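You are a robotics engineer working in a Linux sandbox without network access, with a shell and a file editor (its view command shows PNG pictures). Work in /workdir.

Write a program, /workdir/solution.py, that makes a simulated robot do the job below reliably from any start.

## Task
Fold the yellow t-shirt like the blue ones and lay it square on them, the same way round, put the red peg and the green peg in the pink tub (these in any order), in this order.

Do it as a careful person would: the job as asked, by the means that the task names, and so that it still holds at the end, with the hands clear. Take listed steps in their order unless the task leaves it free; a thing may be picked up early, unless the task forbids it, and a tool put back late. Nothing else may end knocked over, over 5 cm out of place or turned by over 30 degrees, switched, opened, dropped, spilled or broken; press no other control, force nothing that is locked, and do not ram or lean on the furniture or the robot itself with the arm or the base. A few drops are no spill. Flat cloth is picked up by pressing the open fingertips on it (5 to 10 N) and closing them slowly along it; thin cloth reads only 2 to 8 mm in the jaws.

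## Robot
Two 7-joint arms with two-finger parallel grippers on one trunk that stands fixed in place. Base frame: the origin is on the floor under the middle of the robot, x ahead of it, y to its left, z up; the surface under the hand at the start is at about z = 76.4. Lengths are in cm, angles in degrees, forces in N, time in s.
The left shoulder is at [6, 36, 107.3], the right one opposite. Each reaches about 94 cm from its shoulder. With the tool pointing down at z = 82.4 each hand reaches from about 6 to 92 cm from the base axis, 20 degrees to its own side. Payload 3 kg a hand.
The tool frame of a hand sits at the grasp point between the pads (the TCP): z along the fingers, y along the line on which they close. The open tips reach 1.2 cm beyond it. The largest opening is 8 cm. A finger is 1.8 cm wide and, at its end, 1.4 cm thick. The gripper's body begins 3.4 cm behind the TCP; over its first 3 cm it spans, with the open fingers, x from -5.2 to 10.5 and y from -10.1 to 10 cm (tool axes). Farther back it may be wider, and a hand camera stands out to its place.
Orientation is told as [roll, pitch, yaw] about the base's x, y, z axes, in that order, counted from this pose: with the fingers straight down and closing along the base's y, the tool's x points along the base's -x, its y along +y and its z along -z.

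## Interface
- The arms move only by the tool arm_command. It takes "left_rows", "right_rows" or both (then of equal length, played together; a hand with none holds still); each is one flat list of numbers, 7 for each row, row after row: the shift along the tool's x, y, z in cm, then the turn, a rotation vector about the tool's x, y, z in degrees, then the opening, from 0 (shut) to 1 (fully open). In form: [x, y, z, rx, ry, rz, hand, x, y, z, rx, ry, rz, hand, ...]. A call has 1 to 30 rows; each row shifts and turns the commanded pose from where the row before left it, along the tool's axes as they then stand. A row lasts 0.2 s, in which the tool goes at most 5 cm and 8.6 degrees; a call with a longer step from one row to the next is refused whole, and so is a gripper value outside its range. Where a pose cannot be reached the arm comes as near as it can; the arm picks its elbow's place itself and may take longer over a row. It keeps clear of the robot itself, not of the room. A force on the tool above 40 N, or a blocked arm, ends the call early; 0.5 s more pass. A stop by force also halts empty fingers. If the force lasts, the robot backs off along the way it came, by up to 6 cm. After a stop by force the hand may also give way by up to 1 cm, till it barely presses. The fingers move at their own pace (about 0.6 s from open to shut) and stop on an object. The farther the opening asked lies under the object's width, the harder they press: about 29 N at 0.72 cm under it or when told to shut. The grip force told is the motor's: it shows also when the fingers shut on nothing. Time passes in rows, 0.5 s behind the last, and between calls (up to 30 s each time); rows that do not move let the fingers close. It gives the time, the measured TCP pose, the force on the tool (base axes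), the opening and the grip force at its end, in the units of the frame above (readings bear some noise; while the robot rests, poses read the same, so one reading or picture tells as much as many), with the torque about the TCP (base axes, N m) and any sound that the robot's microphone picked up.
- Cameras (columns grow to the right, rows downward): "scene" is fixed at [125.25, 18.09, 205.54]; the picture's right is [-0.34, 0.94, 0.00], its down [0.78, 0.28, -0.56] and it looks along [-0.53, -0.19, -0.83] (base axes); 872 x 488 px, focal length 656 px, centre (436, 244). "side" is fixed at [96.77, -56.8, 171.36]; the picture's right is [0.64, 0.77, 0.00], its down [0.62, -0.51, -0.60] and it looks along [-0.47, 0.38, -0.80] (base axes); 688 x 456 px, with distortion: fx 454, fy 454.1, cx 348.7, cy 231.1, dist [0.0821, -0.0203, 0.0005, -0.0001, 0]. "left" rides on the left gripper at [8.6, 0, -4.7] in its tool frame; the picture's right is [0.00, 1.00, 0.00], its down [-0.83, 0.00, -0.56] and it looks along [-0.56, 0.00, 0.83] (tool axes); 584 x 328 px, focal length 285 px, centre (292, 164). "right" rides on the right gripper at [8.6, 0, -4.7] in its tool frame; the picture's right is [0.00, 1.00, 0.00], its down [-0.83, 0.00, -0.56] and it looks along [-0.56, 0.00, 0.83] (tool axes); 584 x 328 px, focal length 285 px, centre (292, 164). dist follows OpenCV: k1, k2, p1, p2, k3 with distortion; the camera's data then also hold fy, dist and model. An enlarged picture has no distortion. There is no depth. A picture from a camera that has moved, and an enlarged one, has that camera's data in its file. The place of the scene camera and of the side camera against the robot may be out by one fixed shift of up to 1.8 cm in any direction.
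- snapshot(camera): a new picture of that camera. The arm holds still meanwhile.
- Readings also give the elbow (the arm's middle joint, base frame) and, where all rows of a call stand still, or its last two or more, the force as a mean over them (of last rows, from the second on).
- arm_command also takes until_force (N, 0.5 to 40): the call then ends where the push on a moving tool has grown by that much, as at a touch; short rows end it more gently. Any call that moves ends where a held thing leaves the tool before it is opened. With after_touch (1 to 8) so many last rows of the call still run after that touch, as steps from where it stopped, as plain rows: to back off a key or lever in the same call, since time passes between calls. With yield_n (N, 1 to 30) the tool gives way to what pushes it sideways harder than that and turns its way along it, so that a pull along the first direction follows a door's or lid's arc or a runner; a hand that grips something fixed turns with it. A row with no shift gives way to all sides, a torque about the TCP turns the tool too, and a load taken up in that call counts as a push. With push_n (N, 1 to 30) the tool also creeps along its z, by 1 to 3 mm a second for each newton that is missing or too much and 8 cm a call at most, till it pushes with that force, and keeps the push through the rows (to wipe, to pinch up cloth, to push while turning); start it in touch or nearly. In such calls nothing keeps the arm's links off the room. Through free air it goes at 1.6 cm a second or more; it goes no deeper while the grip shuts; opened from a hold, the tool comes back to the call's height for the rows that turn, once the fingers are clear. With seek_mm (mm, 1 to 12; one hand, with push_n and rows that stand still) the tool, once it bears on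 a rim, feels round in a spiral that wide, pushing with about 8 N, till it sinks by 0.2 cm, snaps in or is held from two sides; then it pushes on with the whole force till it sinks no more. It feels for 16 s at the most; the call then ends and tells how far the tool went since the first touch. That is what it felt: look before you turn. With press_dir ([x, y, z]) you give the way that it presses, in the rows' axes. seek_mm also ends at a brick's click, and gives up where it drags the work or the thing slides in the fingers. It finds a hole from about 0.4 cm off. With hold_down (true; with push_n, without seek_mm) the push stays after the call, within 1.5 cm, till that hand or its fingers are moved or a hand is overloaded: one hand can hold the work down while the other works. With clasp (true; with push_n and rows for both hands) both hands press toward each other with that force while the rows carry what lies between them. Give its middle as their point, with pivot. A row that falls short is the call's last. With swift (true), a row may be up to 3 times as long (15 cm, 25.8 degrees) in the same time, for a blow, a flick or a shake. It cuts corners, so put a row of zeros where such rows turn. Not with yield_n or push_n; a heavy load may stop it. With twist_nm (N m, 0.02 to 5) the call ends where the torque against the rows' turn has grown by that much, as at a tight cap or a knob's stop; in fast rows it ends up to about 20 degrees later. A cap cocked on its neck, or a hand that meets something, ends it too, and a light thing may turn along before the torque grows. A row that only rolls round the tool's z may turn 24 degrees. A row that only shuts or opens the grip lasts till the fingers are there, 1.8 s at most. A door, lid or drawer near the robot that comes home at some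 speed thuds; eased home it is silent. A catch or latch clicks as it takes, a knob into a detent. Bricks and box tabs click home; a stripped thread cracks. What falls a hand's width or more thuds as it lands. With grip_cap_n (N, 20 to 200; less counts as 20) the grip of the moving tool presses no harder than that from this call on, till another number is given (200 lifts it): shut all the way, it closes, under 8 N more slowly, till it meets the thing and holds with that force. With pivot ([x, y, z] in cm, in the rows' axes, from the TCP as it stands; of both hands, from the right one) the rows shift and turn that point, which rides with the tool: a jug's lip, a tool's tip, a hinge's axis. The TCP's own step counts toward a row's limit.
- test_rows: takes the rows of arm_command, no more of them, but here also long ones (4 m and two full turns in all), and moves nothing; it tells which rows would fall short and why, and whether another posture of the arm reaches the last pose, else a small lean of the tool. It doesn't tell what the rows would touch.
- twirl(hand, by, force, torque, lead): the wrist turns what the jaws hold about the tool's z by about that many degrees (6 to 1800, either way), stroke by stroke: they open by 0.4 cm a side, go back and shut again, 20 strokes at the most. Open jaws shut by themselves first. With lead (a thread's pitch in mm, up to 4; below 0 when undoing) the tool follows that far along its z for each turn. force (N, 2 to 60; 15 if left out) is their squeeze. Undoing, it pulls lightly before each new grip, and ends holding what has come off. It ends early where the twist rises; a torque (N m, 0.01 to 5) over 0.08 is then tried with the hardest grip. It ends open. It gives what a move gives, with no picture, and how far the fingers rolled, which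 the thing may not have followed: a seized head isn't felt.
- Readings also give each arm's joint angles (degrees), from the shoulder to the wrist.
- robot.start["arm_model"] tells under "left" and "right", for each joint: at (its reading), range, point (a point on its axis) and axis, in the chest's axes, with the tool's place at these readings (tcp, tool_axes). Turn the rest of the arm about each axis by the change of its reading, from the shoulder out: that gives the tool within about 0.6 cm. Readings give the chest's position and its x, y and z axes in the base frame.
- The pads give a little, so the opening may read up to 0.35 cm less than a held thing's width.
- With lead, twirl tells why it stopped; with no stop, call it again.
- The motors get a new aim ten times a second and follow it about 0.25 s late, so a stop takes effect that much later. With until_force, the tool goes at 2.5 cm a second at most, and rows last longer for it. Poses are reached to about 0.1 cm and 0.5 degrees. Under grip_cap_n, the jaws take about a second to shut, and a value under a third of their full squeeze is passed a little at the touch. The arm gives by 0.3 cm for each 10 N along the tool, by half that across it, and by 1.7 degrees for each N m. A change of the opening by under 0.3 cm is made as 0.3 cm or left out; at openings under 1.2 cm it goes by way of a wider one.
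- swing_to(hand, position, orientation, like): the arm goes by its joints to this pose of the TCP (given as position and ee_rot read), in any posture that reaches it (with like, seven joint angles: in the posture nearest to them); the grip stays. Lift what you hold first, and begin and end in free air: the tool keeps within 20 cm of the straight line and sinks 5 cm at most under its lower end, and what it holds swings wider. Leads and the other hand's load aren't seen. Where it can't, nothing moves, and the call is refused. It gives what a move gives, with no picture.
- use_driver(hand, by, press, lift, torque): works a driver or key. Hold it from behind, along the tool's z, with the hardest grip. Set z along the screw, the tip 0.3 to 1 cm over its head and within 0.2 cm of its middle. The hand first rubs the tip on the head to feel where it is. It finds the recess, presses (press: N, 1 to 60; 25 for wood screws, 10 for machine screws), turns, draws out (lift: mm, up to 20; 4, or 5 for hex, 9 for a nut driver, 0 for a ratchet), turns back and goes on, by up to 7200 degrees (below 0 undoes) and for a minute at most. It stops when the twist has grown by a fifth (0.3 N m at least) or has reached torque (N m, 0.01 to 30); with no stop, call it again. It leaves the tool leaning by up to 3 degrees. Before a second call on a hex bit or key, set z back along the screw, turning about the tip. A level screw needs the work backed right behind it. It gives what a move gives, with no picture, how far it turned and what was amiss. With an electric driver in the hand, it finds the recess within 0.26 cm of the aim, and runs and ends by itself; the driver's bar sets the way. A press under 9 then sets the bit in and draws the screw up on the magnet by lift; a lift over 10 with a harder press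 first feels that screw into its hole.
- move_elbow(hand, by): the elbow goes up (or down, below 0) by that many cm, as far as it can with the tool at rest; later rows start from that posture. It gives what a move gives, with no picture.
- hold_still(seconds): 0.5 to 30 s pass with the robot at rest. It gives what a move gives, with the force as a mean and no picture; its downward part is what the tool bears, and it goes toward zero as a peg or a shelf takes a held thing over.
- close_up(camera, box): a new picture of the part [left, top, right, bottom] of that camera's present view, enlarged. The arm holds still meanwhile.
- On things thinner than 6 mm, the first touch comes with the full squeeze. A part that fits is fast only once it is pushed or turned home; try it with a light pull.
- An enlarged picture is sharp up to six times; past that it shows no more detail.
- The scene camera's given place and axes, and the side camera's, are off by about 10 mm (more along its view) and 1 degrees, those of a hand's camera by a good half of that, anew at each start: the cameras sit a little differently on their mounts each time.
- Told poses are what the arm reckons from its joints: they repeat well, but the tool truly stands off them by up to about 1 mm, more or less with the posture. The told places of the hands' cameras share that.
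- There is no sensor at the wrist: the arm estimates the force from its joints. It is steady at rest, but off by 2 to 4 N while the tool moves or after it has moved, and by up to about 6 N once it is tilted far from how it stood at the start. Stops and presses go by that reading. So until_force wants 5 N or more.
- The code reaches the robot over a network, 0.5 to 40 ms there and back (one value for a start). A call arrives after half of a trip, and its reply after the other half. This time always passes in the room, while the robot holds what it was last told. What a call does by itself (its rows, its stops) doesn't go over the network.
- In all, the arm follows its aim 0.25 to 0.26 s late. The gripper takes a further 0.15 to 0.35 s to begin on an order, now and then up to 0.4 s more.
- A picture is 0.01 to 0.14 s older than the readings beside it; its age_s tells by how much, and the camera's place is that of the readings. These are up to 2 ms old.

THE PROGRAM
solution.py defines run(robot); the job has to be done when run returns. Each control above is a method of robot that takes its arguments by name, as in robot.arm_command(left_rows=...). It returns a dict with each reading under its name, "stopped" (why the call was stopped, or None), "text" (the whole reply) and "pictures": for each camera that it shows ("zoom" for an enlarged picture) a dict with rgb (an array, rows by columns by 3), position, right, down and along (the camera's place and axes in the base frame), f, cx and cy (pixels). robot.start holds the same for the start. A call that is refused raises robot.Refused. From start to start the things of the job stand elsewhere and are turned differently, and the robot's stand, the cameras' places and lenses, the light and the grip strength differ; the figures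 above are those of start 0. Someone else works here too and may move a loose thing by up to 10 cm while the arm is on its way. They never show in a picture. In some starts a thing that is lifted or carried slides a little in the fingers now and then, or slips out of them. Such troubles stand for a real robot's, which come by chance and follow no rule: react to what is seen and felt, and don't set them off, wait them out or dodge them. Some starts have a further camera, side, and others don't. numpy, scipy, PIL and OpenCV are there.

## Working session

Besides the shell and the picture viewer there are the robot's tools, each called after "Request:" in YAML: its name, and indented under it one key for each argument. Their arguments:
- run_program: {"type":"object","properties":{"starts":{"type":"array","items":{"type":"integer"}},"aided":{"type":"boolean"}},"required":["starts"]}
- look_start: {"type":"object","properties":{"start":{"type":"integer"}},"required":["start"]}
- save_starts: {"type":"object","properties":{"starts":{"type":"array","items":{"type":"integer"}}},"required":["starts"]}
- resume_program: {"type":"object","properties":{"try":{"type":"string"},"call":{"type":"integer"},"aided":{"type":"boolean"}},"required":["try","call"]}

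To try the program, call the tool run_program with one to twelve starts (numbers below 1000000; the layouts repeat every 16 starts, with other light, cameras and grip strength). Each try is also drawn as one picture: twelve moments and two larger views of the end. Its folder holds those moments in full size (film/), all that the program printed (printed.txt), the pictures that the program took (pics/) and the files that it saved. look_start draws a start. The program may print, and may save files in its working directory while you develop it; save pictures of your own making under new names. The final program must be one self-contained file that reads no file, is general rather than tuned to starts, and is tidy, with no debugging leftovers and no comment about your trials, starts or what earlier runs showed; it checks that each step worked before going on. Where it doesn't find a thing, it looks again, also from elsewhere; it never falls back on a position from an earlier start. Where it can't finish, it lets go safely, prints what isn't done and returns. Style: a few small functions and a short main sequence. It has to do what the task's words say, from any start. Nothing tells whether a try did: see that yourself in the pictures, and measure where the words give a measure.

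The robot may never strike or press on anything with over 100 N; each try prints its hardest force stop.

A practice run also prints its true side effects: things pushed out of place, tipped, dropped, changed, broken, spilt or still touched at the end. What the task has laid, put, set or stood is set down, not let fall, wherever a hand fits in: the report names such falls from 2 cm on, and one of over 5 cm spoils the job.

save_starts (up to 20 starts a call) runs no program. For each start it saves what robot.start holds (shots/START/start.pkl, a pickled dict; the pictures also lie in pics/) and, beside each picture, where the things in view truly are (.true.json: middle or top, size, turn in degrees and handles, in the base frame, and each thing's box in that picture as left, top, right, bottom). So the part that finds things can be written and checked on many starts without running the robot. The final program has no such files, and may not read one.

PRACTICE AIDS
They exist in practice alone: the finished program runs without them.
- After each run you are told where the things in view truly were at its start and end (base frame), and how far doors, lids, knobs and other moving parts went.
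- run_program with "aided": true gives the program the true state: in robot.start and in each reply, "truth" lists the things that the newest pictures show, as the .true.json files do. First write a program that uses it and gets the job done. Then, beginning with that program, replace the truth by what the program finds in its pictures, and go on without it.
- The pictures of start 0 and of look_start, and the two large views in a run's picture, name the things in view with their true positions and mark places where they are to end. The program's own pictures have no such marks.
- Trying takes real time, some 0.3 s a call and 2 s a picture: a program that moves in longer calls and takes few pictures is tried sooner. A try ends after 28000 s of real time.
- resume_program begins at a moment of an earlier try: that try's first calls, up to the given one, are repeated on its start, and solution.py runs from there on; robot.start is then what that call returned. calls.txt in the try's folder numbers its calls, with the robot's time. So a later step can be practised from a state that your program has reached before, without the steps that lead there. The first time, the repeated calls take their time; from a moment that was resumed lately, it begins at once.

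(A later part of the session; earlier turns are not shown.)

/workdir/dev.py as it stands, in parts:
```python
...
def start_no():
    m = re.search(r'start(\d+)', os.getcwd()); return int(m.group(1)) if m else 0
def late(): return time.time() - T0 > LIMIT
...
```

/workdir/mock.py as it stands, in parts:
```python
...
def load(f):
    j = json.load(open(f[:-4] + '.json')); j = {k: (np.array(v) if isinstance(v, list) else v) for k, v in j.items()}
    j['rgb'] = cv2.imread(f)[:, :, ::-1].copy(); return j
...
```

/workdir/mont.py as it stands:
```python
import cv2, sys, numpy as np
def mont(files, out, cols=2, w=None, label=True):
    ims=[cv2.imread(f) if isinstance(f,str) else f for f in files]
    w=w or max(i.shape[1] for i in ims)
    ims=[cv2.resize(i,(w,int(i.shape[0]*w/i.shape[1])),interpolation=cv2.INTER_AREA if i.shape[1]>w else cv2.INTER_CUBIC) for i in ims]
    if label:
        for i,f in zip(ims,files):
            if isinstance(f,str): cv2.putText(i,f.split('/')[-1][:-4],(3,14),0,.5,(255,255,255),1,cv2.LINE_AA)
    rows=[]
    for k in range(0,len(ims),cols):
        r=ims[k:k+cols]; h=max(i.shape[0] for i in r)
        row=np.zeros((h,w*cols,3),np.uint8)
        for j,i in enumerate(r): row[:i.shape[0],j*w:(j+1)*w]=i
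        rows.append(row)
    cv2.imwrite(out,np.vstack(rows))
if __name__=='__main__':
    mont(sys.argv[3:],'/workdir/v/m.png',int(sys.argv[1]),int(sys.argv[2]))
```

Request:
run_program:
  starts: [0,1,2,3,5,7,8,9,11,12,13,15]
  aided: true

```text
start 0: the program ran to its end; ended at 357 s after 123 calls; force stops 0; side effects: none; picture: runs/014_start0/film.png
truly, at the start (base frame, cm): yellow t-shirt middle [55.1, -58.7, 78.6], its own corners (two of the hem, then the upper outer ends) [[49.8, -60.3, 76.7], [55.6, -58.1, 76.6], [57.5, -65.2, 76.5], [52.3, -46.7, 76.6]], the middle of its top edge [60.1, -55.8, 76.6], 22% lying open; red peg middle [75.8, 27.3, 78.0], turned 8.0 degrees; pink tub top [73.7, 36.3, 77.6], turned -69.0 degrees; green peg middle [73.8, 19.5, 78.0], turned -11.0 degrees; folded blue t-shirt middle [54.6, 28.5, 80.3], turned -81.0 degrees; washing board middle [62.0, 29.0, 76.8], turned -82.0 degrees; folded blue t-shirt middle [54.8, 28.3, 78.2], turned -84.0 degrees; right tool box catch middle [78.8, -47.7, 89.6], turned to 0.0 degrees (shut 0.0, open 100.0); peg tub middle [73.7, 36.3, 79.2], turned -69.0 degrees
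truly, at the end (base frame, cm): yellow t-shirt middle [50.4, -6.4, 77.8], its own corners (two of the hem, then the upper outer ends) [[46.5, -22.9, 77.1], [54.1, -23.5, 78.0], [52.4, -3.9, 78.4], [59.3, -10.2, 78.2]], the middle of its top edge [53.9, 6.2, 78.8], 39% lying open; red peg middle [75.8, 27.3, 78.0], turned 8.0 degrees; pink tub top [73.7, 36.3, 77.6], turned -69.0 degrees; green peg middle [73.8, 19.5, 78.0], turned -11.0 degrees; folded blue t-shirt middle [54.6, 28.5, 80.3], turned -81.0 degrees; folded blue t-shirt middle [54.8, 28.3, 78.2], turned -84.0 degrees; washing board middle [62.0, 29.0, 76.8], turned -82.0 degrees; peg tub middle [73.7, 36.3, 79.2], turned -69.0 degrees
truly, parts that move: right tool box catch turns from 0 (shut) to 100 (open) degrees: 0 at the start, 0 to 0 on the way, 0 at the end; tool box lid turns from 0 (shut) to 105 (open) degrees: -0 at the start, -0 to -0 on the way, -0 at the end; left tool box catch turns from 0 (shut) to 100 (open) degrees: 0 at the start, 0 to 0 on the way, 0 at the end; spray bottle trigger turns from 0 (shut) to 20 (open) degrees: -0 at the start, -0 to -0 on the way, -0 at the end

start 1: the program ran to its end; ended at 362 s after 137 calls; force stops 0; side effects: none; picture: runs/014_start1/film.png
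truly, at the start (base frame, cm): yellow t-shirt middle [41.2, -52.5, 78.6], its own corners (two of the hem, then the upper outer ends) [[36.4, -55.3, 76.7], [41.5, -51.9, 76.6], [45.1, -58.3, 76.5], [35.6, -41.5, 76.6]], the middle of its top edge [45.4, -48.5, 76.6], 22% lying open; red peg middle [67.5, 37.1, 78.0], turned -156.0 degrees; pink tub top [64.0, 47.0, 77.6], turned -79.0 degrees; green peg middle [64.9, 27.5, 77.8], turned -86.0 degrees; right tool box catch middle [68.8, -37.7, 89.6], turned to 0.0 degrees (shut 0.0, open 100.0); folded blue t-shirt middle [44.6, 37.5, 80.3], turned -77.0 degrees; peg tub middle [64.0, 47.0, 79.2], turned -79.0 degrees; washing board middle [52.0, 38.5, 76.8], turned -79.0 degrees; folded blue t-shirt middle [44.8, 37.3, 78.2], turned -80.0 degrees; tool box lid middle [80.0, -48.7, 93.0], turned to -0.0 degrees (shut 0.0, open 105.0); left tool box catch middle [91.2, -37.7, 89.6], turned to 0.0 degrees (shut 0.0, open 100.0); spray bottle trigger middle [101.7, -26.6, 98.9], turned to -0.0 degrees (shut 0.0, open 20.0); tool box middle [80.0, -49.0, 82.5], turned 180.0 degrees
truly, at the end (base frame, cm): yellow t-shirt middle [64.3, -0.1, 77.0], its own corners (two of the hem, then the upper outer ends) [[51.9, -21.4, 76.6], [75.9, -23.4, 76.9], [62.8, 9.2, 77.3], [47.0, 11.5, 76.5]], the middle of its top edge [69.5, 19.4, 76.6], 78% lying open; red peg middle [67.5, 37.1, 78.0], turned -156.0 degrees; pink tub top [64.0, 47.0, 77.6], turned -79.0 degrees; green peg middle [64.9, 27.5, 77.8], turned -86.0 degrees; right tool box catch middle [68.8, -37.7, 89.6], turned to 0.0 degrees (shut 0.0, open 100.0); left tool box catch middle [91.2, -37.7, 89.6], turned to 0.0 degrees (shut 0.0, open 100.0); tape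 measure middle [97.0, 7.5, 79.7], turned -60.0 degrees; tool box lid middle [80.0, -48.7, 93.0], turned to -0.0 degrees (shut 0.0, open 105.0); spray bottle trigger middle [101.7, -26.6, 98.9], turned to -0.0 degrees (shut 0.0, open 20.0); spray bottle middle [103.0, -30.0, 89.9], turned -70.0 degrees; tool box middle [80.0, -49.0, 82.5], turned 180.0 degrees; sponge middle [103.0, -13.0, 78.0]; washing board middle [52.0, 38.5, 76.8], turned -79.0 degrees; peg tub middle [64.0, 47.0, 79.2], turned -79.0 degrees; white foot panel middle [101.0, 40.0, 77.8], turned 1.0 degrees; folded blue t-shirt middle [44.6, 37.5, 80.3], turned -77.0 degrees
truly, parts that move: right tool box catch turns from 0 (shut) to 100 (open) degrees: 0 at the start, 0 to 0 on the way, 0 at the end; tool box lid turns from 0 (shut) to 105 (open) degrees: -0 at the start, -0 to -0 on the way, -0 at the end; left tool box catch turns from 0 (shut) to 100 (open) degrees: 0 at the start, 0 to 0 on the way, 0 at the end; spray bottle trigger turns from 0 (shut) to 20 (open) degrees: -0 at the start, -0 to -0 on the way, -0 at the end

start 2: the program ran to its end; ended at 340 s after 124 calls; force stops 0; side effects: none; picture: runs/014_start2/film.png
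truly, at the start (base frame, cm): yellow t-shirt middle [44.5, -51.7, 78.6], its own corners (two of the hem, then the upper outer ends) [[39.1, -53.0, 76.7], [45.1, -51.3, 76.6], [46.4, -58.5, 76.5], [42.7, -39.6, 76.5]], the middle of its top edge [49.8, -49.3, 76.6], 22% lying open; red peg middle [66.3, 21.3, 77.2], turned -9.0 degrees; pink tub top [65.5, 41.0, 77.6], turned -90.0 degrees; green peg middle [66.6, 32.0, 78.0], turned 145.0 degrees; right tool box catch middle [68.8, -37.7, 89.6], turned to 0.0 degrees (shut 0.0, open 100.0); folded blue t-shirt middle [44.6, 35.5, 80.3], turned -89.0 degrees; folded blue t-shirt middle [44.5, 34.7, 78.2], turned -91.0 degrees; washing board middle [52.0, 35.0, 76.8], turned -90.0 degrees; peg tub middle [65.5, 41.0, 79.2], turned -90.0 degrees; tool box lid middle [80.0, -48.7, 93.0], turned to -0.0 degrees (shut 0.0, open 105.0); left tool box catch middle [91.2, -37.7, 89.6], turned to 0.0 degrees (shut 0.0, open 100.0)
truly, at the end (base frame, cm): yellow t-shirt middle [61.8, -4.4, 77.5], its own corners (two of the hem, then the upper outer ends) [[54.6, -12.7, 77.6], [68.7, -22.0, 77.0], [42.9, -12.4, 77.3], [73.6, 9.2, 77.8]], the middle of its top edge [53.9, 10.5, 76.6], 59% lying open; red peg middle [66.3, 21.3, 77.2], turned -9.0 degrees; pink tub top [65.5, 41.0, 77.6], turned -90.0 degrees; green peg middle [66.6, 32.0, 78.0], turned 145.0 degrees; right tool box catch middle [68.8, -37.7, 89.6], turned to 0.0 degrees (shut 0.0, open 100.0); left tool box catch middle [91.2, -37.7, 89.6], turned to 0.0 degrees (shut 0.0, open 100.0); tape measure middle [97.0, 7.5, 79.7], turned -60.0 degrees; tool box lid middle [80.0, -48.7, 93.0], turned to -0.0 degrees (shut 0.0, open 105.0); spray bottle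 trigger middle [101.7, -26.6, 98.9], turned to -0.0 degrees (shut 0.0, open 20.0); spray bottle middle [103.0, -30.0, 89.9], turned -70.0 degrees; tool box middle [80.0, -49.0, 82.5], turned 180.0 degrees; sponge middle [103.0, -13.0, 78.0]; peg tub middle [65.5, 41.0, 79.2], turned -90.0 degrees; washing board middle [52.0, 35.0, 76.8], turned -90.0 degrees; white foot panel middle [101.0, 40.0, 77.8], turned 1.0 degrees; folded blue t-shirt middle [44.6, 35.5, 80.3], turned -89.0 degrees
truly, parts that move: right tool box catch turns from 0 (shut) to 100 (open) degrees: 0 at the start, 0 to 0 on the way, 0 at the end; tool box lid turns from 0 (shut) to 105 (open) degrees: -0 at the start, -0 to -0 on the way, -0 at the end; left tool box catch turns from 0 (shut) to 100 (open) degrees: 0 at the start, 0 to 0 on the way, 0 at the end; spray bottle trigger turns from 0 (shut) to 20 (open) degrees: -0 at the start, -0 to -0 on the way, -0 at the end

start 3: the program ran to its end; ended at 374 s after 142 calls; force stops 1, the hardest at 40 N; side effects: none; picture: runs/014_start3/film.png
truly, at the start (base frame, cm): yellow t-shirt middle [46.5, -57.2, 78.6], its own corners (two of the hem, then the upper outer ends) [[41.5, -59.7, 76.7], [46.9, -56.6, 76.6], [49.9, -63.3, 76.5], [41.8, -45.9, 76.6]], the middle of its top edge [51.0, -53.6, 76.6], 22% lying open; red peg middle [70.5, 26.5, 78.0], turned 0.0 degrees; pink tub top [70.5, 36.0, 77.6], turned -90.0 degrees; green peg middle [70.5, 21.5, 78.0], turned 0.0 degrees; folded blue t-shirt middle [49.6, 30.5, 80.3], turned -89.0 degrees; folded blue t-shirt middle [49.5, 29.7, 78.2], turned -91.0 degrees; washing board middle [57.0, 30.0, 76.8], turned -90.0 degrees; right tool box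 catch middle [73.8, -42.7, 89.6], turned to 0.0 degrees (shut 0.0, open 100.0); peg tub middle [70.5, 36.0, 79.2], turned -90.0 degrees
truly, at the end (base frame, cm): yellow t-shirt middle [69.9, -6.0, 77.0], its own corners (two of the hem, then the upper outer ends) [[56.8, -27.3, 76.6], [79.9, -29.1, 77.5], [68.9, 2.8, 76.9], [55.6, 1.2, 76.5]], the middle of its top edge [75.7, 13.4, 76.6], 74% lying open; red peg middle [70.5, 26.5, 78.0], turned 0.0 degrees; pink tub top [70.5, 36.0, 77.6], turned -90.0 degrees; green peg middle [70.5, 21.5, 78.0], turned 0.0 degrees; right tool box catch middle [73.8, -43.1, 89.6], turned to 0.0 degrees (shut 0.0, open 100.0); left tool box catch middle [96.2, -43.1, 89.6], turned to 0.0 degrees (shut 0.0, open 100.0); tape measure middle [102.0, 2.5, 79.7], turned -60.0 degrees; tool box lid middle [85.0, -54.1, 93.0], turned to -0.0 degrees (shut 0.0, open 105.0); spray bottle middle [108.0, -35.0, 89.9], turned -70.0 degrees; tool box middle [85.0, -54.4, 82.5], turned -180.0 degrees; sponge middle [108.0, -18.0, 78.0]; peg tub middle [70.5, 36.0, 79.2], turned -90.0 degrees; washing board middle [57.0, 30.0, 76.8], turned -90.0 degrees; white foot panel middle [106.0, 35.0, 77.8], turned 1.0 degrees; folded blue t-shirt middle [49.6, 30.5, 80.3], turned -89.0 degrees; folded blue t-shirt middle [49.5, 29.7, 78.2], turned -91.0 degrees
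truly, parts that move: right tool box catch turns from 0 (shut) to 100 (open) degrees: 0 at the start, 0 to 0 on the way, 0 at the end; tool box lid turns from 0 (shut) to 105 (open) degrees: -0 at the start, -0 to -0 on the way, -0 at the end; left tool box catch turns from 0 (shut) to 100 (open) degrees: 0 at the start, 0 to 0 on the way, 0 at the end

start 5: the program ran to its end; ended at 341 s after 145 calls; force stops 0; side effects: none; picture: runs/014_start5/film.png
truly, at the start (base frame, cm): yellow t-shirt middle [39.8, -40.8, 78.6], its own corners (two of the hem, then the upper outer ends) [[34.3, -41.7, 76.7], [40.3, -40.4, 76.6], [41.2, -47.7, 76.5], [38.7, -28.6, 76.6]], the middle of its top edge [45.2, -38.7, 76.6], 22% lying open; red peg middle [62.9, 33.4, 78.0], turned 90.0 degrees; pink tub top [60.5, 46.0, 77.6], turned -90.0 degrees; green peg middle [56.7, 27.1, 77.8], turned 51.0 degrees; right tool box catch middle [63.8, -32.7, 89.6], turned to 0.0 degrees (shut 0.0, open 100.0); left tool box catch middle [86.2, -32.7, 89.6], turned to 0.0 degrees (shut 0.0, open 100.0); peg tub middle [60.5, 46.0, 79.2], turned -90.0 degrees; tool box lid middle [75.0, -43.7, 93.0], turned to -0.0 degrees (shut 0.0, open 105.0); spray bottle trigger middle [96.7, -21.6, 98.9], turned to -0.0 degrees (shut 0.0, open 20.0); washing board middle [47.0, 40.0, 76.8], turned -90.0 degrees; folded blue t-shirt middle [39.6, 40.5, 80.3], turned -89.0 degrees; folded blue t-shirt middle [39.5, 39.7, 78.2], turned -91.0 degrees; tool box middle [75.0, -44.0, 82.5], turned 180.0 degrees; spray bottle middle [98.0, -25.0, 89.9], turned -70.0 degrees; sponge middle [98.0, -8.0, 78.0]
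truly, at the end (base frame, cm): yellow t-shirt middle [59.8, 0.9, 76.9], its own corners (two of the hem, then the upper outer ends) [[63.3, -18.9, 77.0], [49.2, -21.5, 76.6], [40.3, 11.6, 77.0], [55.0, 11.4, 76.9]], the middle of its top edge [63.8, 20.5, 76.6], 69% lying open; red peg middle [62.9, 33.4, 78.0], turned 90.0 degrees; pink tub top [60.5, 46.0, 77.6], turned -90.0 degrees; green peg middle [56.7, 27.1, 77.8], turned 51.0 degrees; folded blue t-shirt middle [39.6, 40.5, 80.3], turned -89.0 degrees; folded blue t-shirt middle [39.5, 39.7, 78.2], turned -91.0 degrees; washing board middle [47.0, 40.0, 76.8], turned -90.0 degrees; peg tub middle [60.5, 46.0, 79.2], turned -90.0 degrees
truly, parts that move: right tool box catch turns from 0 (shut) to 100 (open) degrees: 0 at the start, 0 to 0 on the way, 0 at the end; left tool box catch turns from 0 (shut) to 100 (open) degrees: 0 at the start, 0 to 0 on the way, 0 at the end; tool box lid turns from 0 (shut) to 105 (open) degrees: -0 at the start, -0 to -0 on the way, -0 at the end; spray bottle trigger turns from 0 (shut) to 20 (open) degrees: -0 at the start, -0 to -0 on the way, -0 at the end

start 7: the program ran to its end; ended at 317 s after 190 calls; force stops 0; side effects: none; picture: runs/014_start7/film.png
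truly, at the start (base frame, cm): yellow t-shirt middle [40.6, -86.6, 78.6], its own corners (two of the hem, then the upper outer ends) [[35.1, -87.7, 76.7], [41.2, -86.2, 76.6], [42.3, -93.4, 76.5], [39.2, -74.4, 76.6]], the middle of its top edge [45.9, -84.3, 76.6], 22% lying open; red peg middle [60.5, -3.5, 78.0], turned 0.0 degrees; pink tub top [60.5, 6.0, 77.6], turned -90.0 degrees; green peg middle [62.7, -11.1, 78.0], turned 56.0 degrees; folded blue t-shirt middle [39.6, 0.5, 80.3], turned -89.0 degrees; folded blue t-shirt middle [39.5, -0.3, 78.2], turned -91.0 degrees; washing board middle [47.0, 0.0, 76.8], turned -90.0 degrees; peg tub middle [60.5, 6.0, 79.2], turned -90.0 degrees; right tool box catch middle [63.8, -72.7, 89.6], turned to 0.0 degrees (shut 0.0, open 100.0)
truly, at the end (base frame, cm): yellow t-shirt middle [28.7, -50.2, 78.4], its own corners (two of the hem, then the upper outer ends) [[36.9, -69.5, 76.6], [28.8, -73.2, 78.0], [23.0, -45.6, 76.5], [26.6, -37.3, 76.5]], the middle of its top edge [27.7, -32.0, 78.5], 27% lying open; red peg middle [60.5, -3.5, 78.0], turned 0.0 degrees; pink tub top [60.5, 6.0, 77.6], turned -90.0 degrees; green peg middle [62.7, -11.1, 78.0], turned 56.0 degrees; right tool box catch middle [63.8, -72.7, 89.6], turned to 0.0 degrees (shut 0.0, open 100.0)
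truly, parts that move: right tool box catch turns from 0 (shut) to 100 (open) degrees: 0 at the start, 0 to 0 on the way, 0 at the end; tool box lid turns from 0 (shut) to 105 (open) degrees: -0 at the start, -0 to -0 on the way, -0 at the end; left tool box catch turns from 0 (shut) to 100 (open) degrees: 0 at the start, 0 to 0 on the way, 0 at the end; spray bottle trigger turns from 0 (shut) to 20 (open) degrees: -0 at the start, -0 to -0 on the way, -0 at the end

start 8: the program ran to its end; ended at 544 s after 251 calls; force stops 0; side effects: none; picture: runs/014_start8/film.png
truly, at the start (base frame, cm): yellow t-shirt middle [48.7, -39.2, 78.6], its own corners (two of the hem, then the upper outer ends) [[43.3, -40.5, 76.7], [49.3, -38.8, 76.6], [50.6, -46.0, 76.5], [46.9, -27.1, 76.6]], the middle of its top edge [54.0, -36.8, 76.6], 22% lying open; red peg middle [72.7, 34.6, 78.0], turned 154.0 degrees; pink tub top [70.3, 44.2, 77.6], turned -89.0 degrees; green peg middle [70.0, 27.1, 78.0], turned 154.0 degrees; right tool box catch middle [73.8, -32.7, 89.6], turned to 0.0 degrees (shut 0.0, open 100.0); folded blue t-shirt middle [49.5, 38.3, 80.3], turned -88.0 degrees; folded blue t-shirt middle [49.5, 37.6, 78.2], turned -90.0 degrees; washing board middle [56.9, 38.0, 76.8], turned -89.0 degrees; tool box lid middle [85.0, -43.7, 93.0], turned to -0.0 degrees (shut 0.0, open 105.0); peg tub middle [70.3, 44.2, 79.2], turned -89.0 degrees; left tool box catch middle [96.2, -32.7, 89.6], turned to 0.0 degrees (shut 0.0, open 100.0); tool box middle [85.0, -44.0, 82.5], turned 180.0 degrees
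truly, at the end (base frame, cm): yellow t-shirt middle [64.9, 0.8, 77.2], its own corners (two of the hem, then the upper outer ends) [[71.8, -25.0, 77.0], [52.7, -14.7, 76.6], [57.1, 17.1, 77.0], [53.7, 0.9, 76.5]], the middle of its top edge [69.3, 20.0, 78.2], 55% lying open; red peg middle [70.3, 44.4, 78.4], turned 114.0 degrees; pink tub top [70.3, 44.3, 77.6], turned -89.0 degrees; green peg middle [70.4, 44.3, 80.0], turned 21.0 degrees; folded blue t-shirt middle [49.5, 38.3, 80.3], turned -88.0 degrees; folded blue t-shirt middle [49.5, 37.6, 78.2], turned -90.0 degrees; washing board middle [56.9, 38.0, 76.8], turned -89.0 degrees
truly, parts that move: right tool box catch turns from 0 (shut) to 100 (open) degrees: 0 at the start, 0 to 0 on the way, 0 at the end; tool box lid turns from 0 (shut) to 105 (open) degrees: -0 at the start, -0 to -0 on the way, -0 at the end; left tool box catch turns from 0 (shut) to 100 (open) degrees: 0 at the start, 0 to 0 on the way, 0 at the end; spray bottle trigger turns from 0 (shut) to 20 (open) degrees: -0 at the start, -0 to -0 on the way, -0 at the end

start 9: the program ran to its end; ended at 340 s after 144 calls; force stops 0; side effects: none; picture: runs/014_start9/film.png
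truly, at the start (base frame, cm): yellow t-shirt middle [37.5, -42.7, 78.6], its own corners (two of the hem, then the upper outer ends) [[32.0, -43.2, 76.7], [38.1, -42.3, 76.6], [38.4, -49.7, 76.5], [37.3, -30.4, 76.6]], the middle of its top edge [43.0, -41.0, 76.6], 22% lying open; red peg middle [62.2, 35.0, 78.0], turned 179.0 degrees; pink tub top [60.5, 46.0, 77.6], turned -90.0 degrees; green peg middle [55.8, 30.2, 78.0], turned 102.0 degrees; right tool box catch middle [63.8, -32.7, 89.6], turned to 0.0 degrees (shut 0.0, open 100.0); peg tub middle [60.5, 46.0, 79.2], turned -90.0 degrees; washing board middle [47.0, 40.0, 76.8], turned -90.0 degrees; folded blue t-shirt middle [39.6, 40.5, 80.3], turned -89.0 degrees; folded blue t-shirt middle [39.5, 39.7, 78.2], turned -91.0 degrees; tool box lid middle [75.0, -43.7, 93.0], turned to -0.0 degrees (shut 0.0, open 105.0); left tool box catch middle [86.2, -32.7, 89.6], turned to 0.0 degrees (shut 0.0, open 100.0); tool box middle [75.0, -44.0, 82.5], turned 180.0 degrees; spray bottle trigger middle [96.7, -21.6, 98.9], turned to -0.0 degrees (shut 0.0, open 20.0)
truly, at the end (base frame, cm): yellow t-shirt middle [38.3, 39.7, 83.1], its own corners (two of the hem, then the upper outer ends) [[45.4, 44.6, 82.6], [42.9, 34.2, 81.5], [38.0, 39.9, 82.5], [38.8, 33.6, 83.8]], the middle of its top edge [51.4, 39.1, 81.3], 27% lying open; red peg middle [60.4, 45.9, 78.4], turned 174.0 degrees; pink tub top [60.5, 46.0, 77.6], turned -90.0 degrees; green peg middle [60.2, 46.2, 80.0], turned 70.0 degrees; folded blue t-shirt middle [39.7, 40.5, 80.3], turned -89.0 degrees; folded blue t-shirt middle [39.6, 39.6, 78.2], turned -91.0 degrees; washing board middle [47.0, 40.0, 76.8], turned -90.0 degrees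; right tool box catch middle [63.8, -32.7, 89.6], turned to 0.0 degrees (shut 0.0, open 100.0); peg tub middle [60.5, 46.0, 79.2], turned -90.0 degrees; tool box lid middle [75.0, -43.7, 93.0], turned to -0.0 degrees (shut 0.0, open 105.0)
truly, parts that move: right tool box catch turns from 0 (shut) to 100 (open) degrees: 0 at the start, 0 to 0 on the way, 0 at the end; tool box lid turns from 0 (shut) to 105 (open) degrees: -0 at the start, -0 to -0 on the way, -0 at the end; left tool box catch turns from 0 (shut) to 100 (open) degrees: 0 at the start, 0 to 0 on the way, 0 at the end; spray bottle trigger turns from 0 (shut) to 20 (open) degrees: -0 at the start, -0 to -0 on the way, -0 at the end

start 11: the program ran to its end; ended at 347 s after 120 calls; force stops 0; side effects: none; picture: runs/014_start11/film.png
truly, at the start (base frame, cm): yellow t-shirt middle [51.4, -46.3, 78.6], its own corners (two of the hem, then the upper outer ends) [[47.2, -50.0, 76.7], [51.6, -45.7, 76.6], [56.3, -51.3, 76.5], [43.8, -36.6, 76.6]], the middle of its top edge [54.7, -41.7, 76.6], 22% lying open; red peg middle [75.1, 32.8, 78.0], turned -4.0 degrees; pink tub top [75.8, 42.3, 77.6], turned -94.0 degrees; green peg middle [74.7, 23.4, 77.8], turned -79.0 degrees; folded blue t-shirt middle [54.6, 38.2, 80.3], turned -93.0 degrees; right tool box catch middle [78.8, -37.7, 89.6], turned to 0.0 degrees (shut 0.0, open 100.0); folded blue t-shirt middle [54.4, 37.1, 78.2], turned -95.0 degrees; washing board middle [61.9, 37.2, 76.8], turned -94.0 degrees; peg tub middle [75.8, 42.3, 79.2], turned -94.0 degrees; tool box lid middle [90.0, -48.7, 93.0], turned to -0.0 degrees (shut 0.0, open 105.0)
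truly, at the end (base frame, cm): yellow t-shirt middle [70.7, -3.0, 76.9], its own corners (two of the hem, then the upper outer ends) [[77.5, -26.4, 77.0], [59.3, -24.6, 76.6], [50.8, 8.1, 76.5], [65.8, 6.5, 77.8]], the middle of its top edge [74.5, 16.7, 76.6], 72% lying open; red peg middle [75.1, 32.8, 78.0], turned -4.0 degrees; pink tub top [75.8, 42.3, 77.6], turned -94.0 degrees; green peg middle [74.7, 23.4, 77.8], turned -79.0 degrees; folded blue t-shirt middle [54.6, 38.2, 80.3], turned -93.0 degrees; folded blue t-shirt middle [54.4, 37.1, 78.2], turned -95.0 degrees
truly, parts that move: right tool box catch turns from 0 (shut) to 100 (open) degrees: 0 at the start, 0 to 0 on the way, 0 at the end; tool box lid turns from 0 (shut) to 105 (open) degrees: -0 at the start, -0 to -0 on the way, -0 at the end; left tool box catch turns from 0 (shut) to 100 (open) degrees: 0 at the start, 0 to 0 on the way, 0 at the end

start 12: the program ran to its end; ended at 366 s after 130 calls; force stops 0; side effects: none; picture: runs/014_start12/film.png
truly, at the start (base frame, cm): yellow t-shirt middle [54.5, -49.9, 78.6], its own corners (two of the hem, then the upper outer ends) [[49.3, -51.9, 76.7], [54.9, -49.4, 76.6], [57.3, -56.4, 76.5], [50.9, -38.2, 76.6]], the middle of its top edge [59.3, -46.8, 76.6], 22% lying open; red peg middle [80.5, 26.5, 78.0], turned 0.0 degrees; pink tub top [80.5, 36.0, 77.6], turned -90.0 degrees; green peg middle [79.2, 18.7, 78.0], turned -63.0 degrees; folded blue t-shirt middle [59.6, 30.5, 80.3], turned -89.0 degrees; folded blue t-shirt middle [59.5, 29.6, 78.2], turned -91.0 degrees; washing board middle [67.0, 30.0, 76.8], turned -90.0 degrees; right tool box catch middle [83.8, -42.7, 89.6], turned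 to 0.0 degrees (shut 0.0, open 100.0); peg tub middle [80.5, 36.0, 79.2], turned -90.0 degrees
truly, at the end (base frame, cm): yellow t-shirt middle [71.2, -8.0, 77.3], its own corners (two of the hem, then the upper outer ends) [[79.7, -27.0, 79.0], [71.7, -15.0, 76.8], [50.0, 0.6, 76.5], [68.8, -0.2, 77.6]], the middle of its top edge [72.5, 10.9, 76.6], 55% lying open; red peg middle [80.5, 26.5, 78.0], turned 0.0 degrees; pink tub top [80.5, 36.0, 77.6], turned -90.0 degrees; green peg middle [79.2, 18.7, 78.0], turned -63.0 degrees; right tool box catch middle [83.8, -42.7, 89.6], turned to 0.0 degrees (shut 0.0, open 100.0); tool box lid middle [95.0, -53.7, 93.0], turned to -0.0 degrees (shut 0.0, open 105.0); washing board middle [67.0, 30.0, 76.8], turned -90.0 degrees; peg tub middle [80.5, 36.0, 79.2], turned -90.0 degrees; tool box middle [95.0, -54.0, 82.5], turned 180.0 degrees; tape measure middle [112.0, 2.5, 79.7], turned -60.0 degrees; folded blue t-shirt middle [59.6, 30.5, 80.3], turned -89.0 degrees; folded blue t-shirt middle [59.5, 29.6, 78.2], turned -91.0 degrees
truly, parts that move: right tool box catch turns from 0 (shut) to 100 (open) degrees: 0 at the start, 0 to 0 on the way, 0 at the end; tool box lid turns from 0 (shut) to 105 (open) degrees: -0 at the start, -0 to -0 on the way, -0 at the end

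start 13: the program ran to its end; ended at 363 s after 135 calls; force stops 0; side effects: none; picture: runs/014_start13/film.png
truly, at the start (base frame, cm): yellow t-shirt middle [35.6, -77.7, 78.6], its own corners (two of the hem, then the upper outer ends) [[30.4, -79.7, 76.7], [36.1, -77.2, 76.6], [38.4, -84.1, 76.5], [32.0, -66.0, 76.6]], the middle of its top edge [40.4, -74.6, 76.6], 22% lying open; red peg middle [60.3, 5.6, 78.0], turned -2.0 degrees; pink tub top [61.9, 14.9, 77.6], turned -174.0 degrees; green peg middle [56.7, -2.1, 78.0], turned -3.0 degrees; folded blue t-shirt middle [39.5, 10.4, 80.3], turned -91.0 degrees; folded blue t-shirt middle [39.4, 9.4, 78.2], turned -93.0 degrees; washing board middle [46.9, 9.6, 76.8], turned -92.0 degrees; peg tub middle [61.9, 14.9, 79.2], turned -174.0 degrees; right tool box catch middle [63.8, -62.7, 89.6], turned to 0.0 degrees (shut 0.0, open 100.0)
truly, at the end (base frame, cm): yellow t-shirt middle [39.0, -31.2, 78.0], its own corners (two of the hem, then the upper outer ends) [[40.8, -21.5, 79.9], [39.8, -13.1, 78.9], [42.7, -39.9, 81.0], [32.1, -44.9, 76.6]], the middle of its top edge [42.2, -46.7, 79.0], 37% lying open; red peg middle [60.3, 5.6, 78.0], turned -2.0 degrees; pink tub top [61.9, 14.9, 77.6], turned -174.0 degrees; green peg middle [56.7, -2.1, 78.0], turned -3.0 degrees; folded blue t-shirt middle [39.5, 10.4, 80.3], turned -91.0 degrees; folded blue t-shirt middle [39.4, 9.4, 78.2], turned -93.0 degrees; washing board middle [46.9, 9.6, 76.8], turned -92.0 degrees; peg tub middle [61.9, 14.9, 79.2], turned -174.0 degrees
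truly, parts that move: right tool box catch turns from 0 (shut) to 100 (open) degrees: 0 at the start, 0 to 0 on the way, 0 at the end; tool box lid turns from 0 (shut) to 105 (open) degrees: -0 at the start, -0 to -0 on the way, -0 at the end; left tool box catch turns from 0 (shut) to 100 (open) degrees: 0 at the start, 0 to 0 on the way, 0 at the end

start 15: the program ran to its end; ended at 361 s after 130 calls; force stops 0; side effects: none; picture: runs/014_start15/film.png
truly, at the start (base frame, cm): yellow t-shirt middle [52.8, -48.2, 78.6], its own corners (two of the hem, then the upper outer ends) [[48.0, -51.1, 76.7], [53.1, -47.6, 76.6], [56.7, -54.0, 76.5], [47.1, -37.3, 76.5]], the middle of its top edge [56.9, -44.2, 76.6], 22% lying open; red peg middle [75.5, 31.5, 78.0], turned 0.0 degrees; pink tub top [75.5, 41.0, 77.6], turned -90.0 degrees; green peg middle [74.0, 23.8, 78.0], turned 133.0 degrees; right tool box catch middle [78.8, -37.7, 89.6], turned to 0.0 degrees (shut 0.0, open 100.0); folded blue t-shirt middle [54.6, 35.5, 80.3], turned -89.0 degrees; folded blue t-shirt middle [54.5, 34.7, 78.2], turned -91.0 degrees; washing board middle [62.0, 35.0, 76.8], turned -90.0 degrees; peg tub middle [75.5, 41.0, 79.2], turned -90.0 degrees; tool box lid middle [90.0, -48.7, 93.0], turned to -0.0 degrees (shut 0.0, open 105.0)
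truly, at the end (base frame, cm): yellow t-shirt middle [51.2, -6.5, 77.8], its own corners (two of the hem, then the upper outer ends) [[56.3, -27.7, 76.6], [46.6, -24.2, 76.6], [56.7, 0.6, 76.5], [45.7, -11.1, 77.4]], the middle of its top edge [50.2, 13.2, 77.9], 43% lying open; red peg middle [75.5, 31.5, 78.0], turned 0.0 degrees; pink tub top [75.5, 41.0, 77.6], turned -90.0 degrees; green peg middle [74.0, 23.8, 78.0], turned 133.0 degrees; folded blue t-shirt middle [54.6, 35.5, 80.3], turned -89.0 degrees; folded blue t-shirt middle [54.5, 34.7, 78.2], turned -91.0 degrees; washing board middle [62.0, 35.0, 76.8], turned -90.0 degrees; peg tub middle [75.5, 41.0, 79.2], turned -90.0 degrees
truly, parts that move: right tool box catch turns from 0 (shut) to 100 (open) degrees: 0 at the start, 0 to 0 on the way, 0 at the end; tool box lid turns from 0 (shut) to 105 (open) degrees: -0 at the start, -0 to -0 on the way, -0 at the end; left tool box catch turns from 0 (shut) to 100 (open) degrees: 0 at the start, 0 to 0 on the way, 0 at the end; spray bottle trigger turns from 0 (shut) to 20 (open) degrees: -0 at the start, -0 to -0 on the way, -0 at the end
```

```bash
cd /workdir && cat > sheet.py <<'E'
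import sys, glob, cv2, re, os, numpy as np
from mont import mont
# sheet.py RUN width cols [starts|all] [pattern] ; drops repeats of the same look
run, w, cols = sys.argv[1], int(sys.argv[2]), int(sys.argv[3])
want = sys.argv[4].split(',') if len(sys.argv) > 4 and sys.argv[4] != 'all' else None
pat = sys.argv[5] if len(sys.argv) > 5 else '.'
ims = []
for d in sorted(glob.glob(f'/workdir/runs/{run}_*'), key=lambda d: int(re.search(r'start(\d+)', d).group(1))):
    k = re.search(r'start(\d+)', d).group(1); last = None
    if want and k not in want: continue
    for f in sorted(glob.glob(d + '/d[0-9]*.png'), key=lambda f: int(re.search(r'/d(\d+)_', f).group(1))):
        if not re.search(pat, f.split('/')[-1]): continue
        raw = os.path.getsize(d + '/p' + f.split('/')[-1][1:])
        if raw == last: ims.pop()
        last = raw
        im = cv2.imread(f); im = cv2.resize(im, (w, im.shape[0] * w // im.shape[1]), interpolation=cv2.INTER_AREA)
        t = k + ' ' + f.split('/')[-1][1:-4]
        cv2.putText(im, t, (2, 12), 0, .45, (0, 0, 0), 3, cv2.LINE_AA); cv2.putText(im, t, (2, 12), 0, .45, (255, 255, 255), 1, cv2.LINE_AA); ims.append(im)
mont(ims, '/workdir/v/m.png', cols, w)
E
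python3 sheet.py 014 165 12 all 'trail|tips|side|first|second|strip|packet|stacked'; for k in 0 1 2 3 5 7 8 9 11 12 13 15; do echo "$k: $(grep -E 'TROUBLE|MISSED' runs/014_start$k/log.txt | cut -c1-90 | tr '\n' '|') noplan $(grep -c 'no plan' runs/014_start$k/log.txt)"; done
```

```text
0: TROUBLE the first fold came out crooked|TROUBLE the t-shirt would not lie flat| noplan 0
1: TROUBLE the first fold came out crooked|TROUBLE the t-shirt would not lie flat| noplan 0
2: TROUBLE the t-shirt would not lie flat| noplan 0
3: TROUBLE stopped in row 3 (right hand): the held thing left the tool; the commanded pose is|TROUBLE the first fold came out crooked|TROUBLE the t-shirt would not lie flat| noplan 0
5: TROUBLE the first fold came out crooked| noplan 3
7: TROUBLE a pose was out of reach|TROUBLE a pose was out of reach| noplan 10
8: TROUBLE the first fold came out crooked|TROUBLE the first fold came out crooked|TROUBLE the t-shirt is out of reach|TROUBLE the red peg is not in the fingers|TROUBLE the red peg cannot be reached|TROUBLE the red peg was not found|TROUBLE the red peg was not found| noplan 4
9: TROUBLE the peg met the tub's rim| noplan 0
11: TROUBLE the first fold came out crooked| noplan 2
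12: TROUBLE the first fold came out crooked|TROUBLE the first fold came out crooked|TROUBLE the t-shirt would not lie flat| noplan 0
13: TROUBLE the first fold came out crooked|TROUBLE the first fold came out crooked|TROUBLE the t-shirt would not lie flat| noplan 0
15: TROUBLE the first fold came out crooked|TROUBLE the first fold came out crooked|TROUBLE the t-shirt would not lie flat| noplan 1
```

View /workdir/v/m.png

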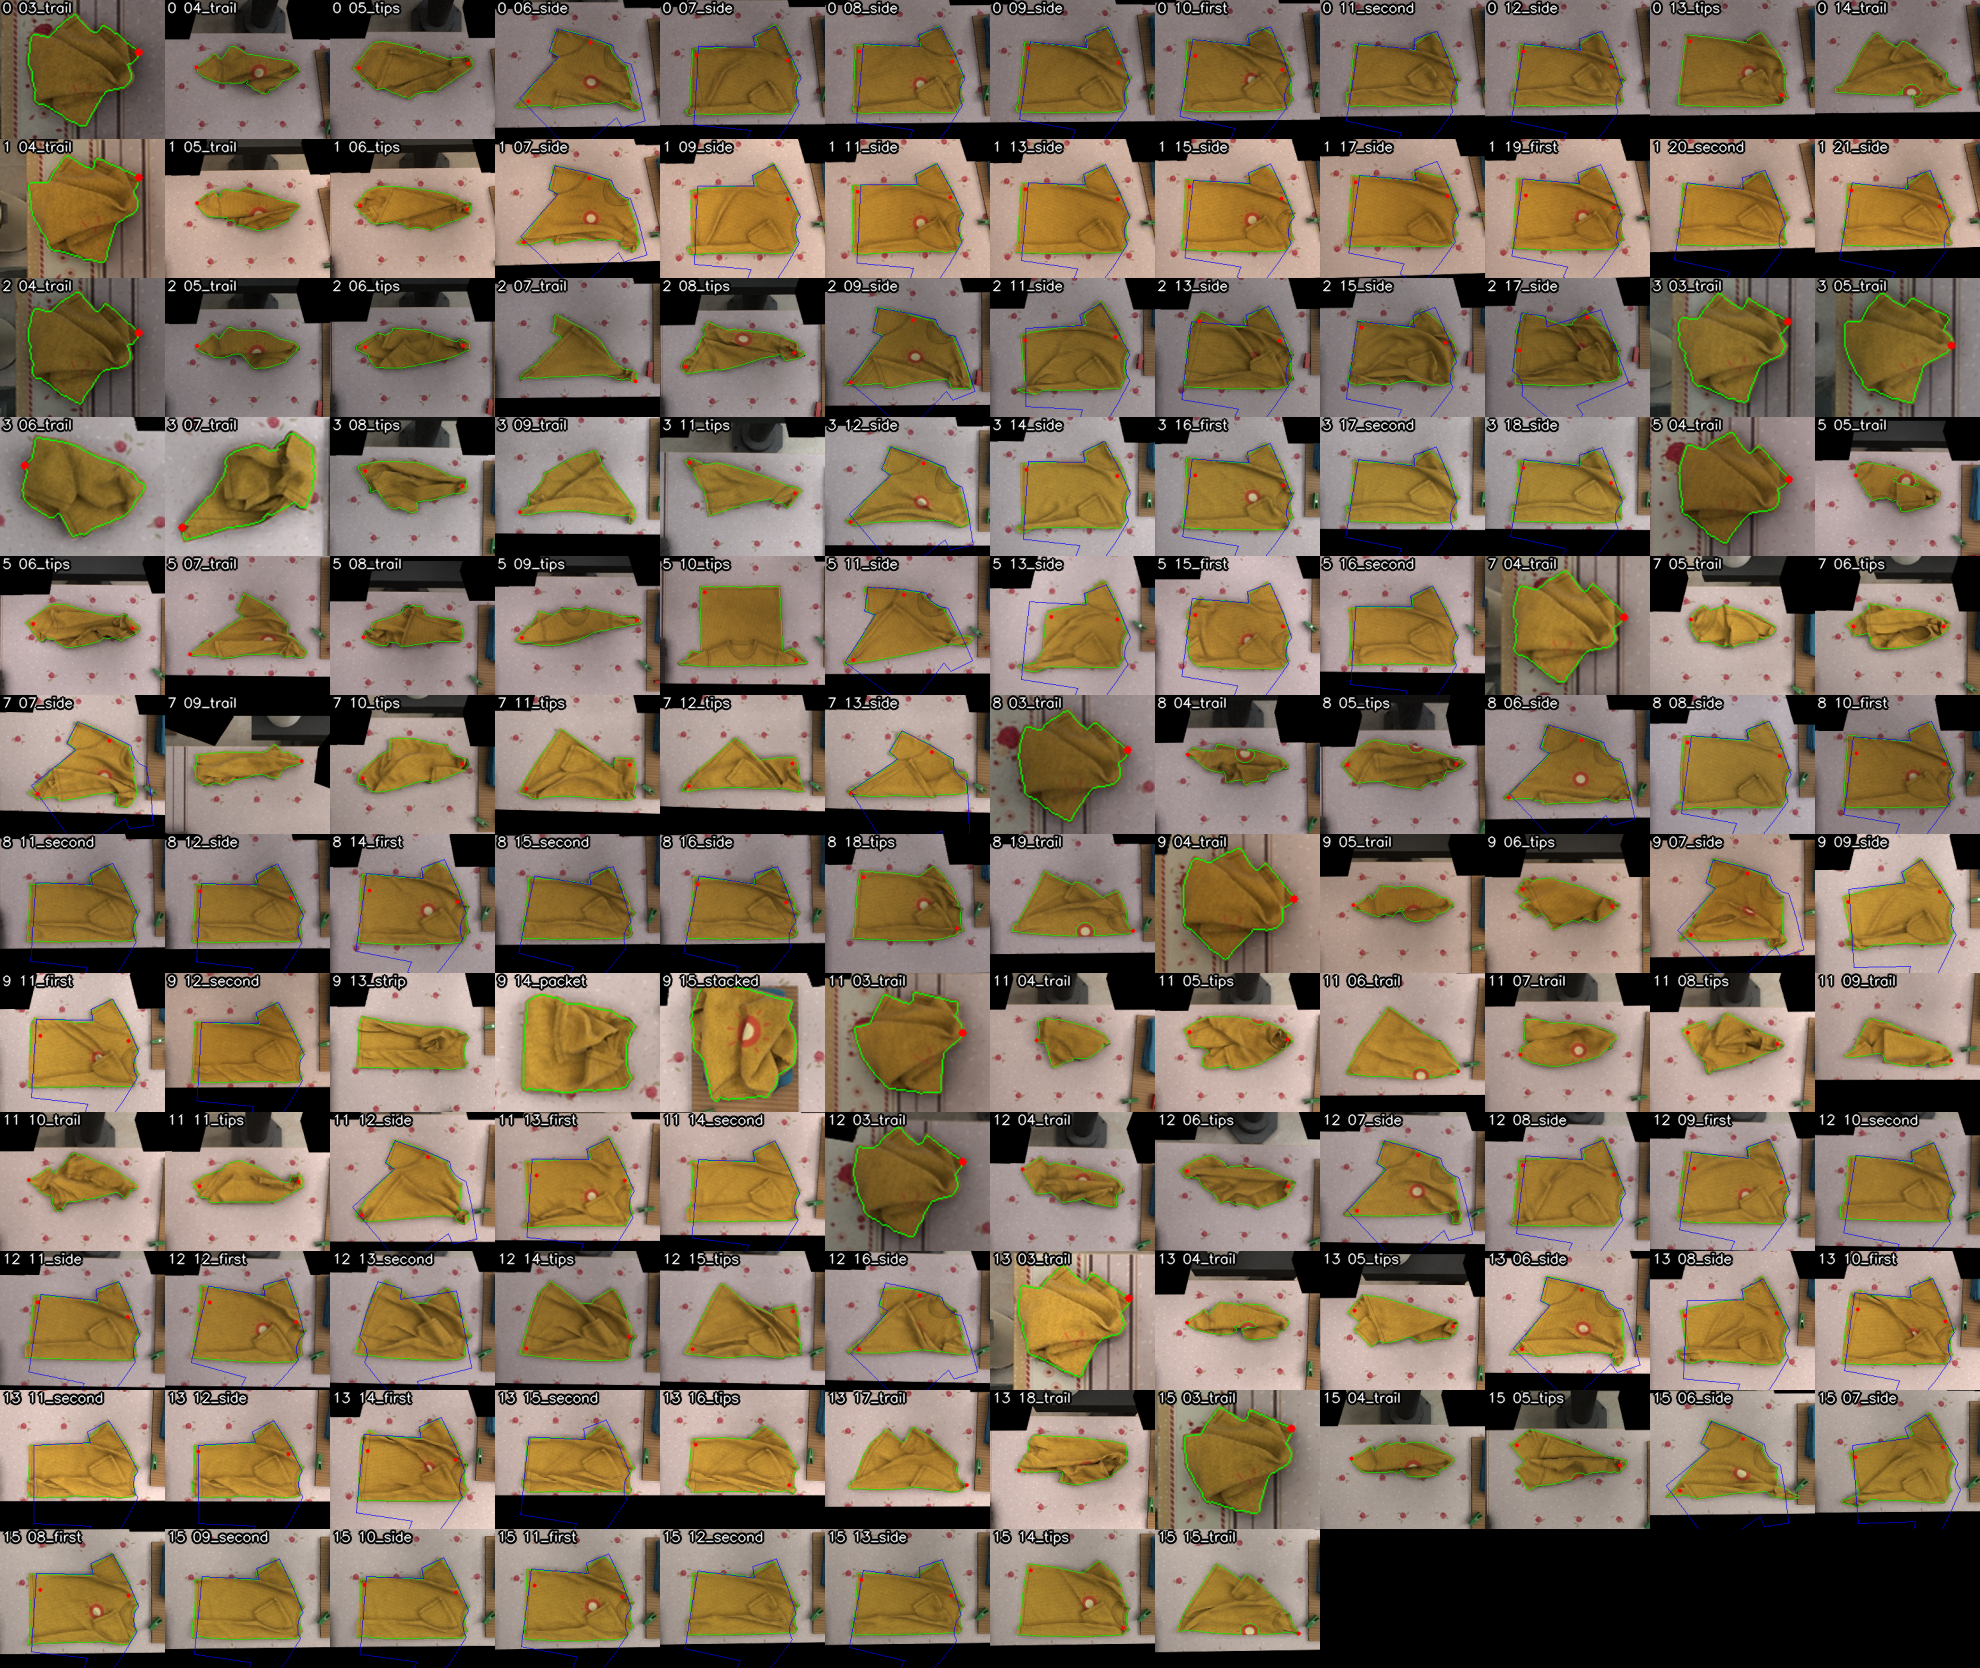

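```bash
cd /workdir && cat > big.py <<'E'
import sys,glob,cv2,numpy as np,re
from mont import mont
# big.py RUN cols k:n,n k:n ...  (raw plan views, 2x)
run,cols=sys.argv[1],int(sys.argv[2]); ims=[]
for a in sys.argv[3:]:
    k,ns=a.split(':')
    for n in ns.split(','):
        d=glob.glob(f'runs/{run}_start{k}')[0]
        fs=glob.glob(f'{d}/p{int(n):02d}_*.png') if n.isdigit() else sorted(glob.glob(f'{d}/p*_{n}.png'))[-1:]
        for f in fs:
            m=np.load(f.replace('/p','/m').replace('.png','.npz'))['mask']
            im=cv2.imread(f); lo,hi=np.argwhere(m).min(0),np.argwhere(m).max(0); r,c=(lo+hi)//2+150
            z=2 if max(hi-lo)>125 else 3
            im=np.pad(im,((150,150),(150,150),(0,0)))[r-168//z:r+168//z,c-204//z:c+204//z]
            im=np.clip(im*(170/np.percentile(im[...,2],60)),0,255).astype(np.uint8)
            im=cv2.resize(im,None,fx=z,fy=z,interpolation=cv2.INTER_CUBIC); cv2.putText(im,f'{k} '+f.split('/p')[-1][:-4],(3,16),0,.6,(255,255,255),2); ims.append(im)
mont(ims,'v/m.png',cols,408)
E
python3 big.py 014 5 9:7,9,11,12,13,14,15 11:12,13,14 15:6,7,8,9 8:6,8,10,11 12:9,10; grep -h -E "far edge" runs/014_start*/log.txt | cut -c1-120;  grep -E "strip|packet|stacked" runs/014_start9/log.txt
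```

```text
   far edge [-3.6 -4.4 -5.4 -6.  -6.6 -7.5 -8.  -8.6 -9.5] misfit 1.4271586
   far edge [-4.  -4.7 -5.5 -6.2 -7.1 -7.7 -8.1 -8.5 -9.4] misfit 1.7478895
   far edge [-5.9 -6.5 -6.8 -7.1 -7.4 -8.  -8.2 -8.6 -8.7] misfit 1.828536
   far edge [-5.5 -6.1 -6.8 -7.1 -7.8 -8.4 -8.8 -9.4 -9.6] misfit 2.4019039
   far edge [ -4.6  -5.7  -6.7  -7.8  -8.8  -9.8 -10.5 -11.2 -11.1] misfit 2.4270463
   far edge [-5.3 -5.3 -5.  -5.  -4.8 -5.  -5.  -5.  -5.2] misfit 2.1299095
   far edge [-2.6 -3.4 -3.8 -4.  -4.4 -4.8 -5.5 -5.9 -6.3] misfit 2.0137045
   far edge [-6.  -6.3 -6.7 -7.1 -7.8 -8.1 -8.3 -8.5 -8.5] misfit 2.1677108
   far edge [-4.  -4.7 -5.6 -6.3 -7.2 -7.9 -8.5 -9.2 -9.9] misfit 1.5384715
   far edge [-4.5 -4.9 -5.7 -6.4 -6.8 -7.4 -8.  -8.4 -8.8] misfit 1.5448006
   far edge [-5.7 -5.8 -5.8 -5.9 -6.4 -6.7 -6.9 -7.2 -7.7] misfit 2.0143337
   far edge [-5.3 -5.4 -5.8 -6.1 -6.4 -6.9 -7.3 -7.4 -7.5] misfit 2.1137044
   far edge [-2.9 -3.8 -4.8 -5.6 -6.5 -7.3 -7.9 -8.7 -9.5] misfit 1.6516919
   far edge [-6.4 -6.4 -6.3 -6.6 -7.  -7.3 -7.7 -8.  -8.1] misfit 2.7683656
   strip [62.3 -0.2] 87.70938873291016 43.8751220703125 20.323949813842773 0.8301411923006828
   [d13_strip]
   packet [63.4 10.6] 87.1375961303711 21.76062774658203 19.326169967651367 0.8399722839727293 pile [39.4 40.5] 1.5481575727462769 21.18830108642578 17.919225692749023
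   [d14_packet]
   stacked (array([39.5, 40. ]), 4.513988018035889, 23.375411987304688, 20.686410903930664) pile (array([39.4, 40.5]), 1.5481575727462769, 21.18830108642578, 17.919225692749023)
   [d15_stacked]
```

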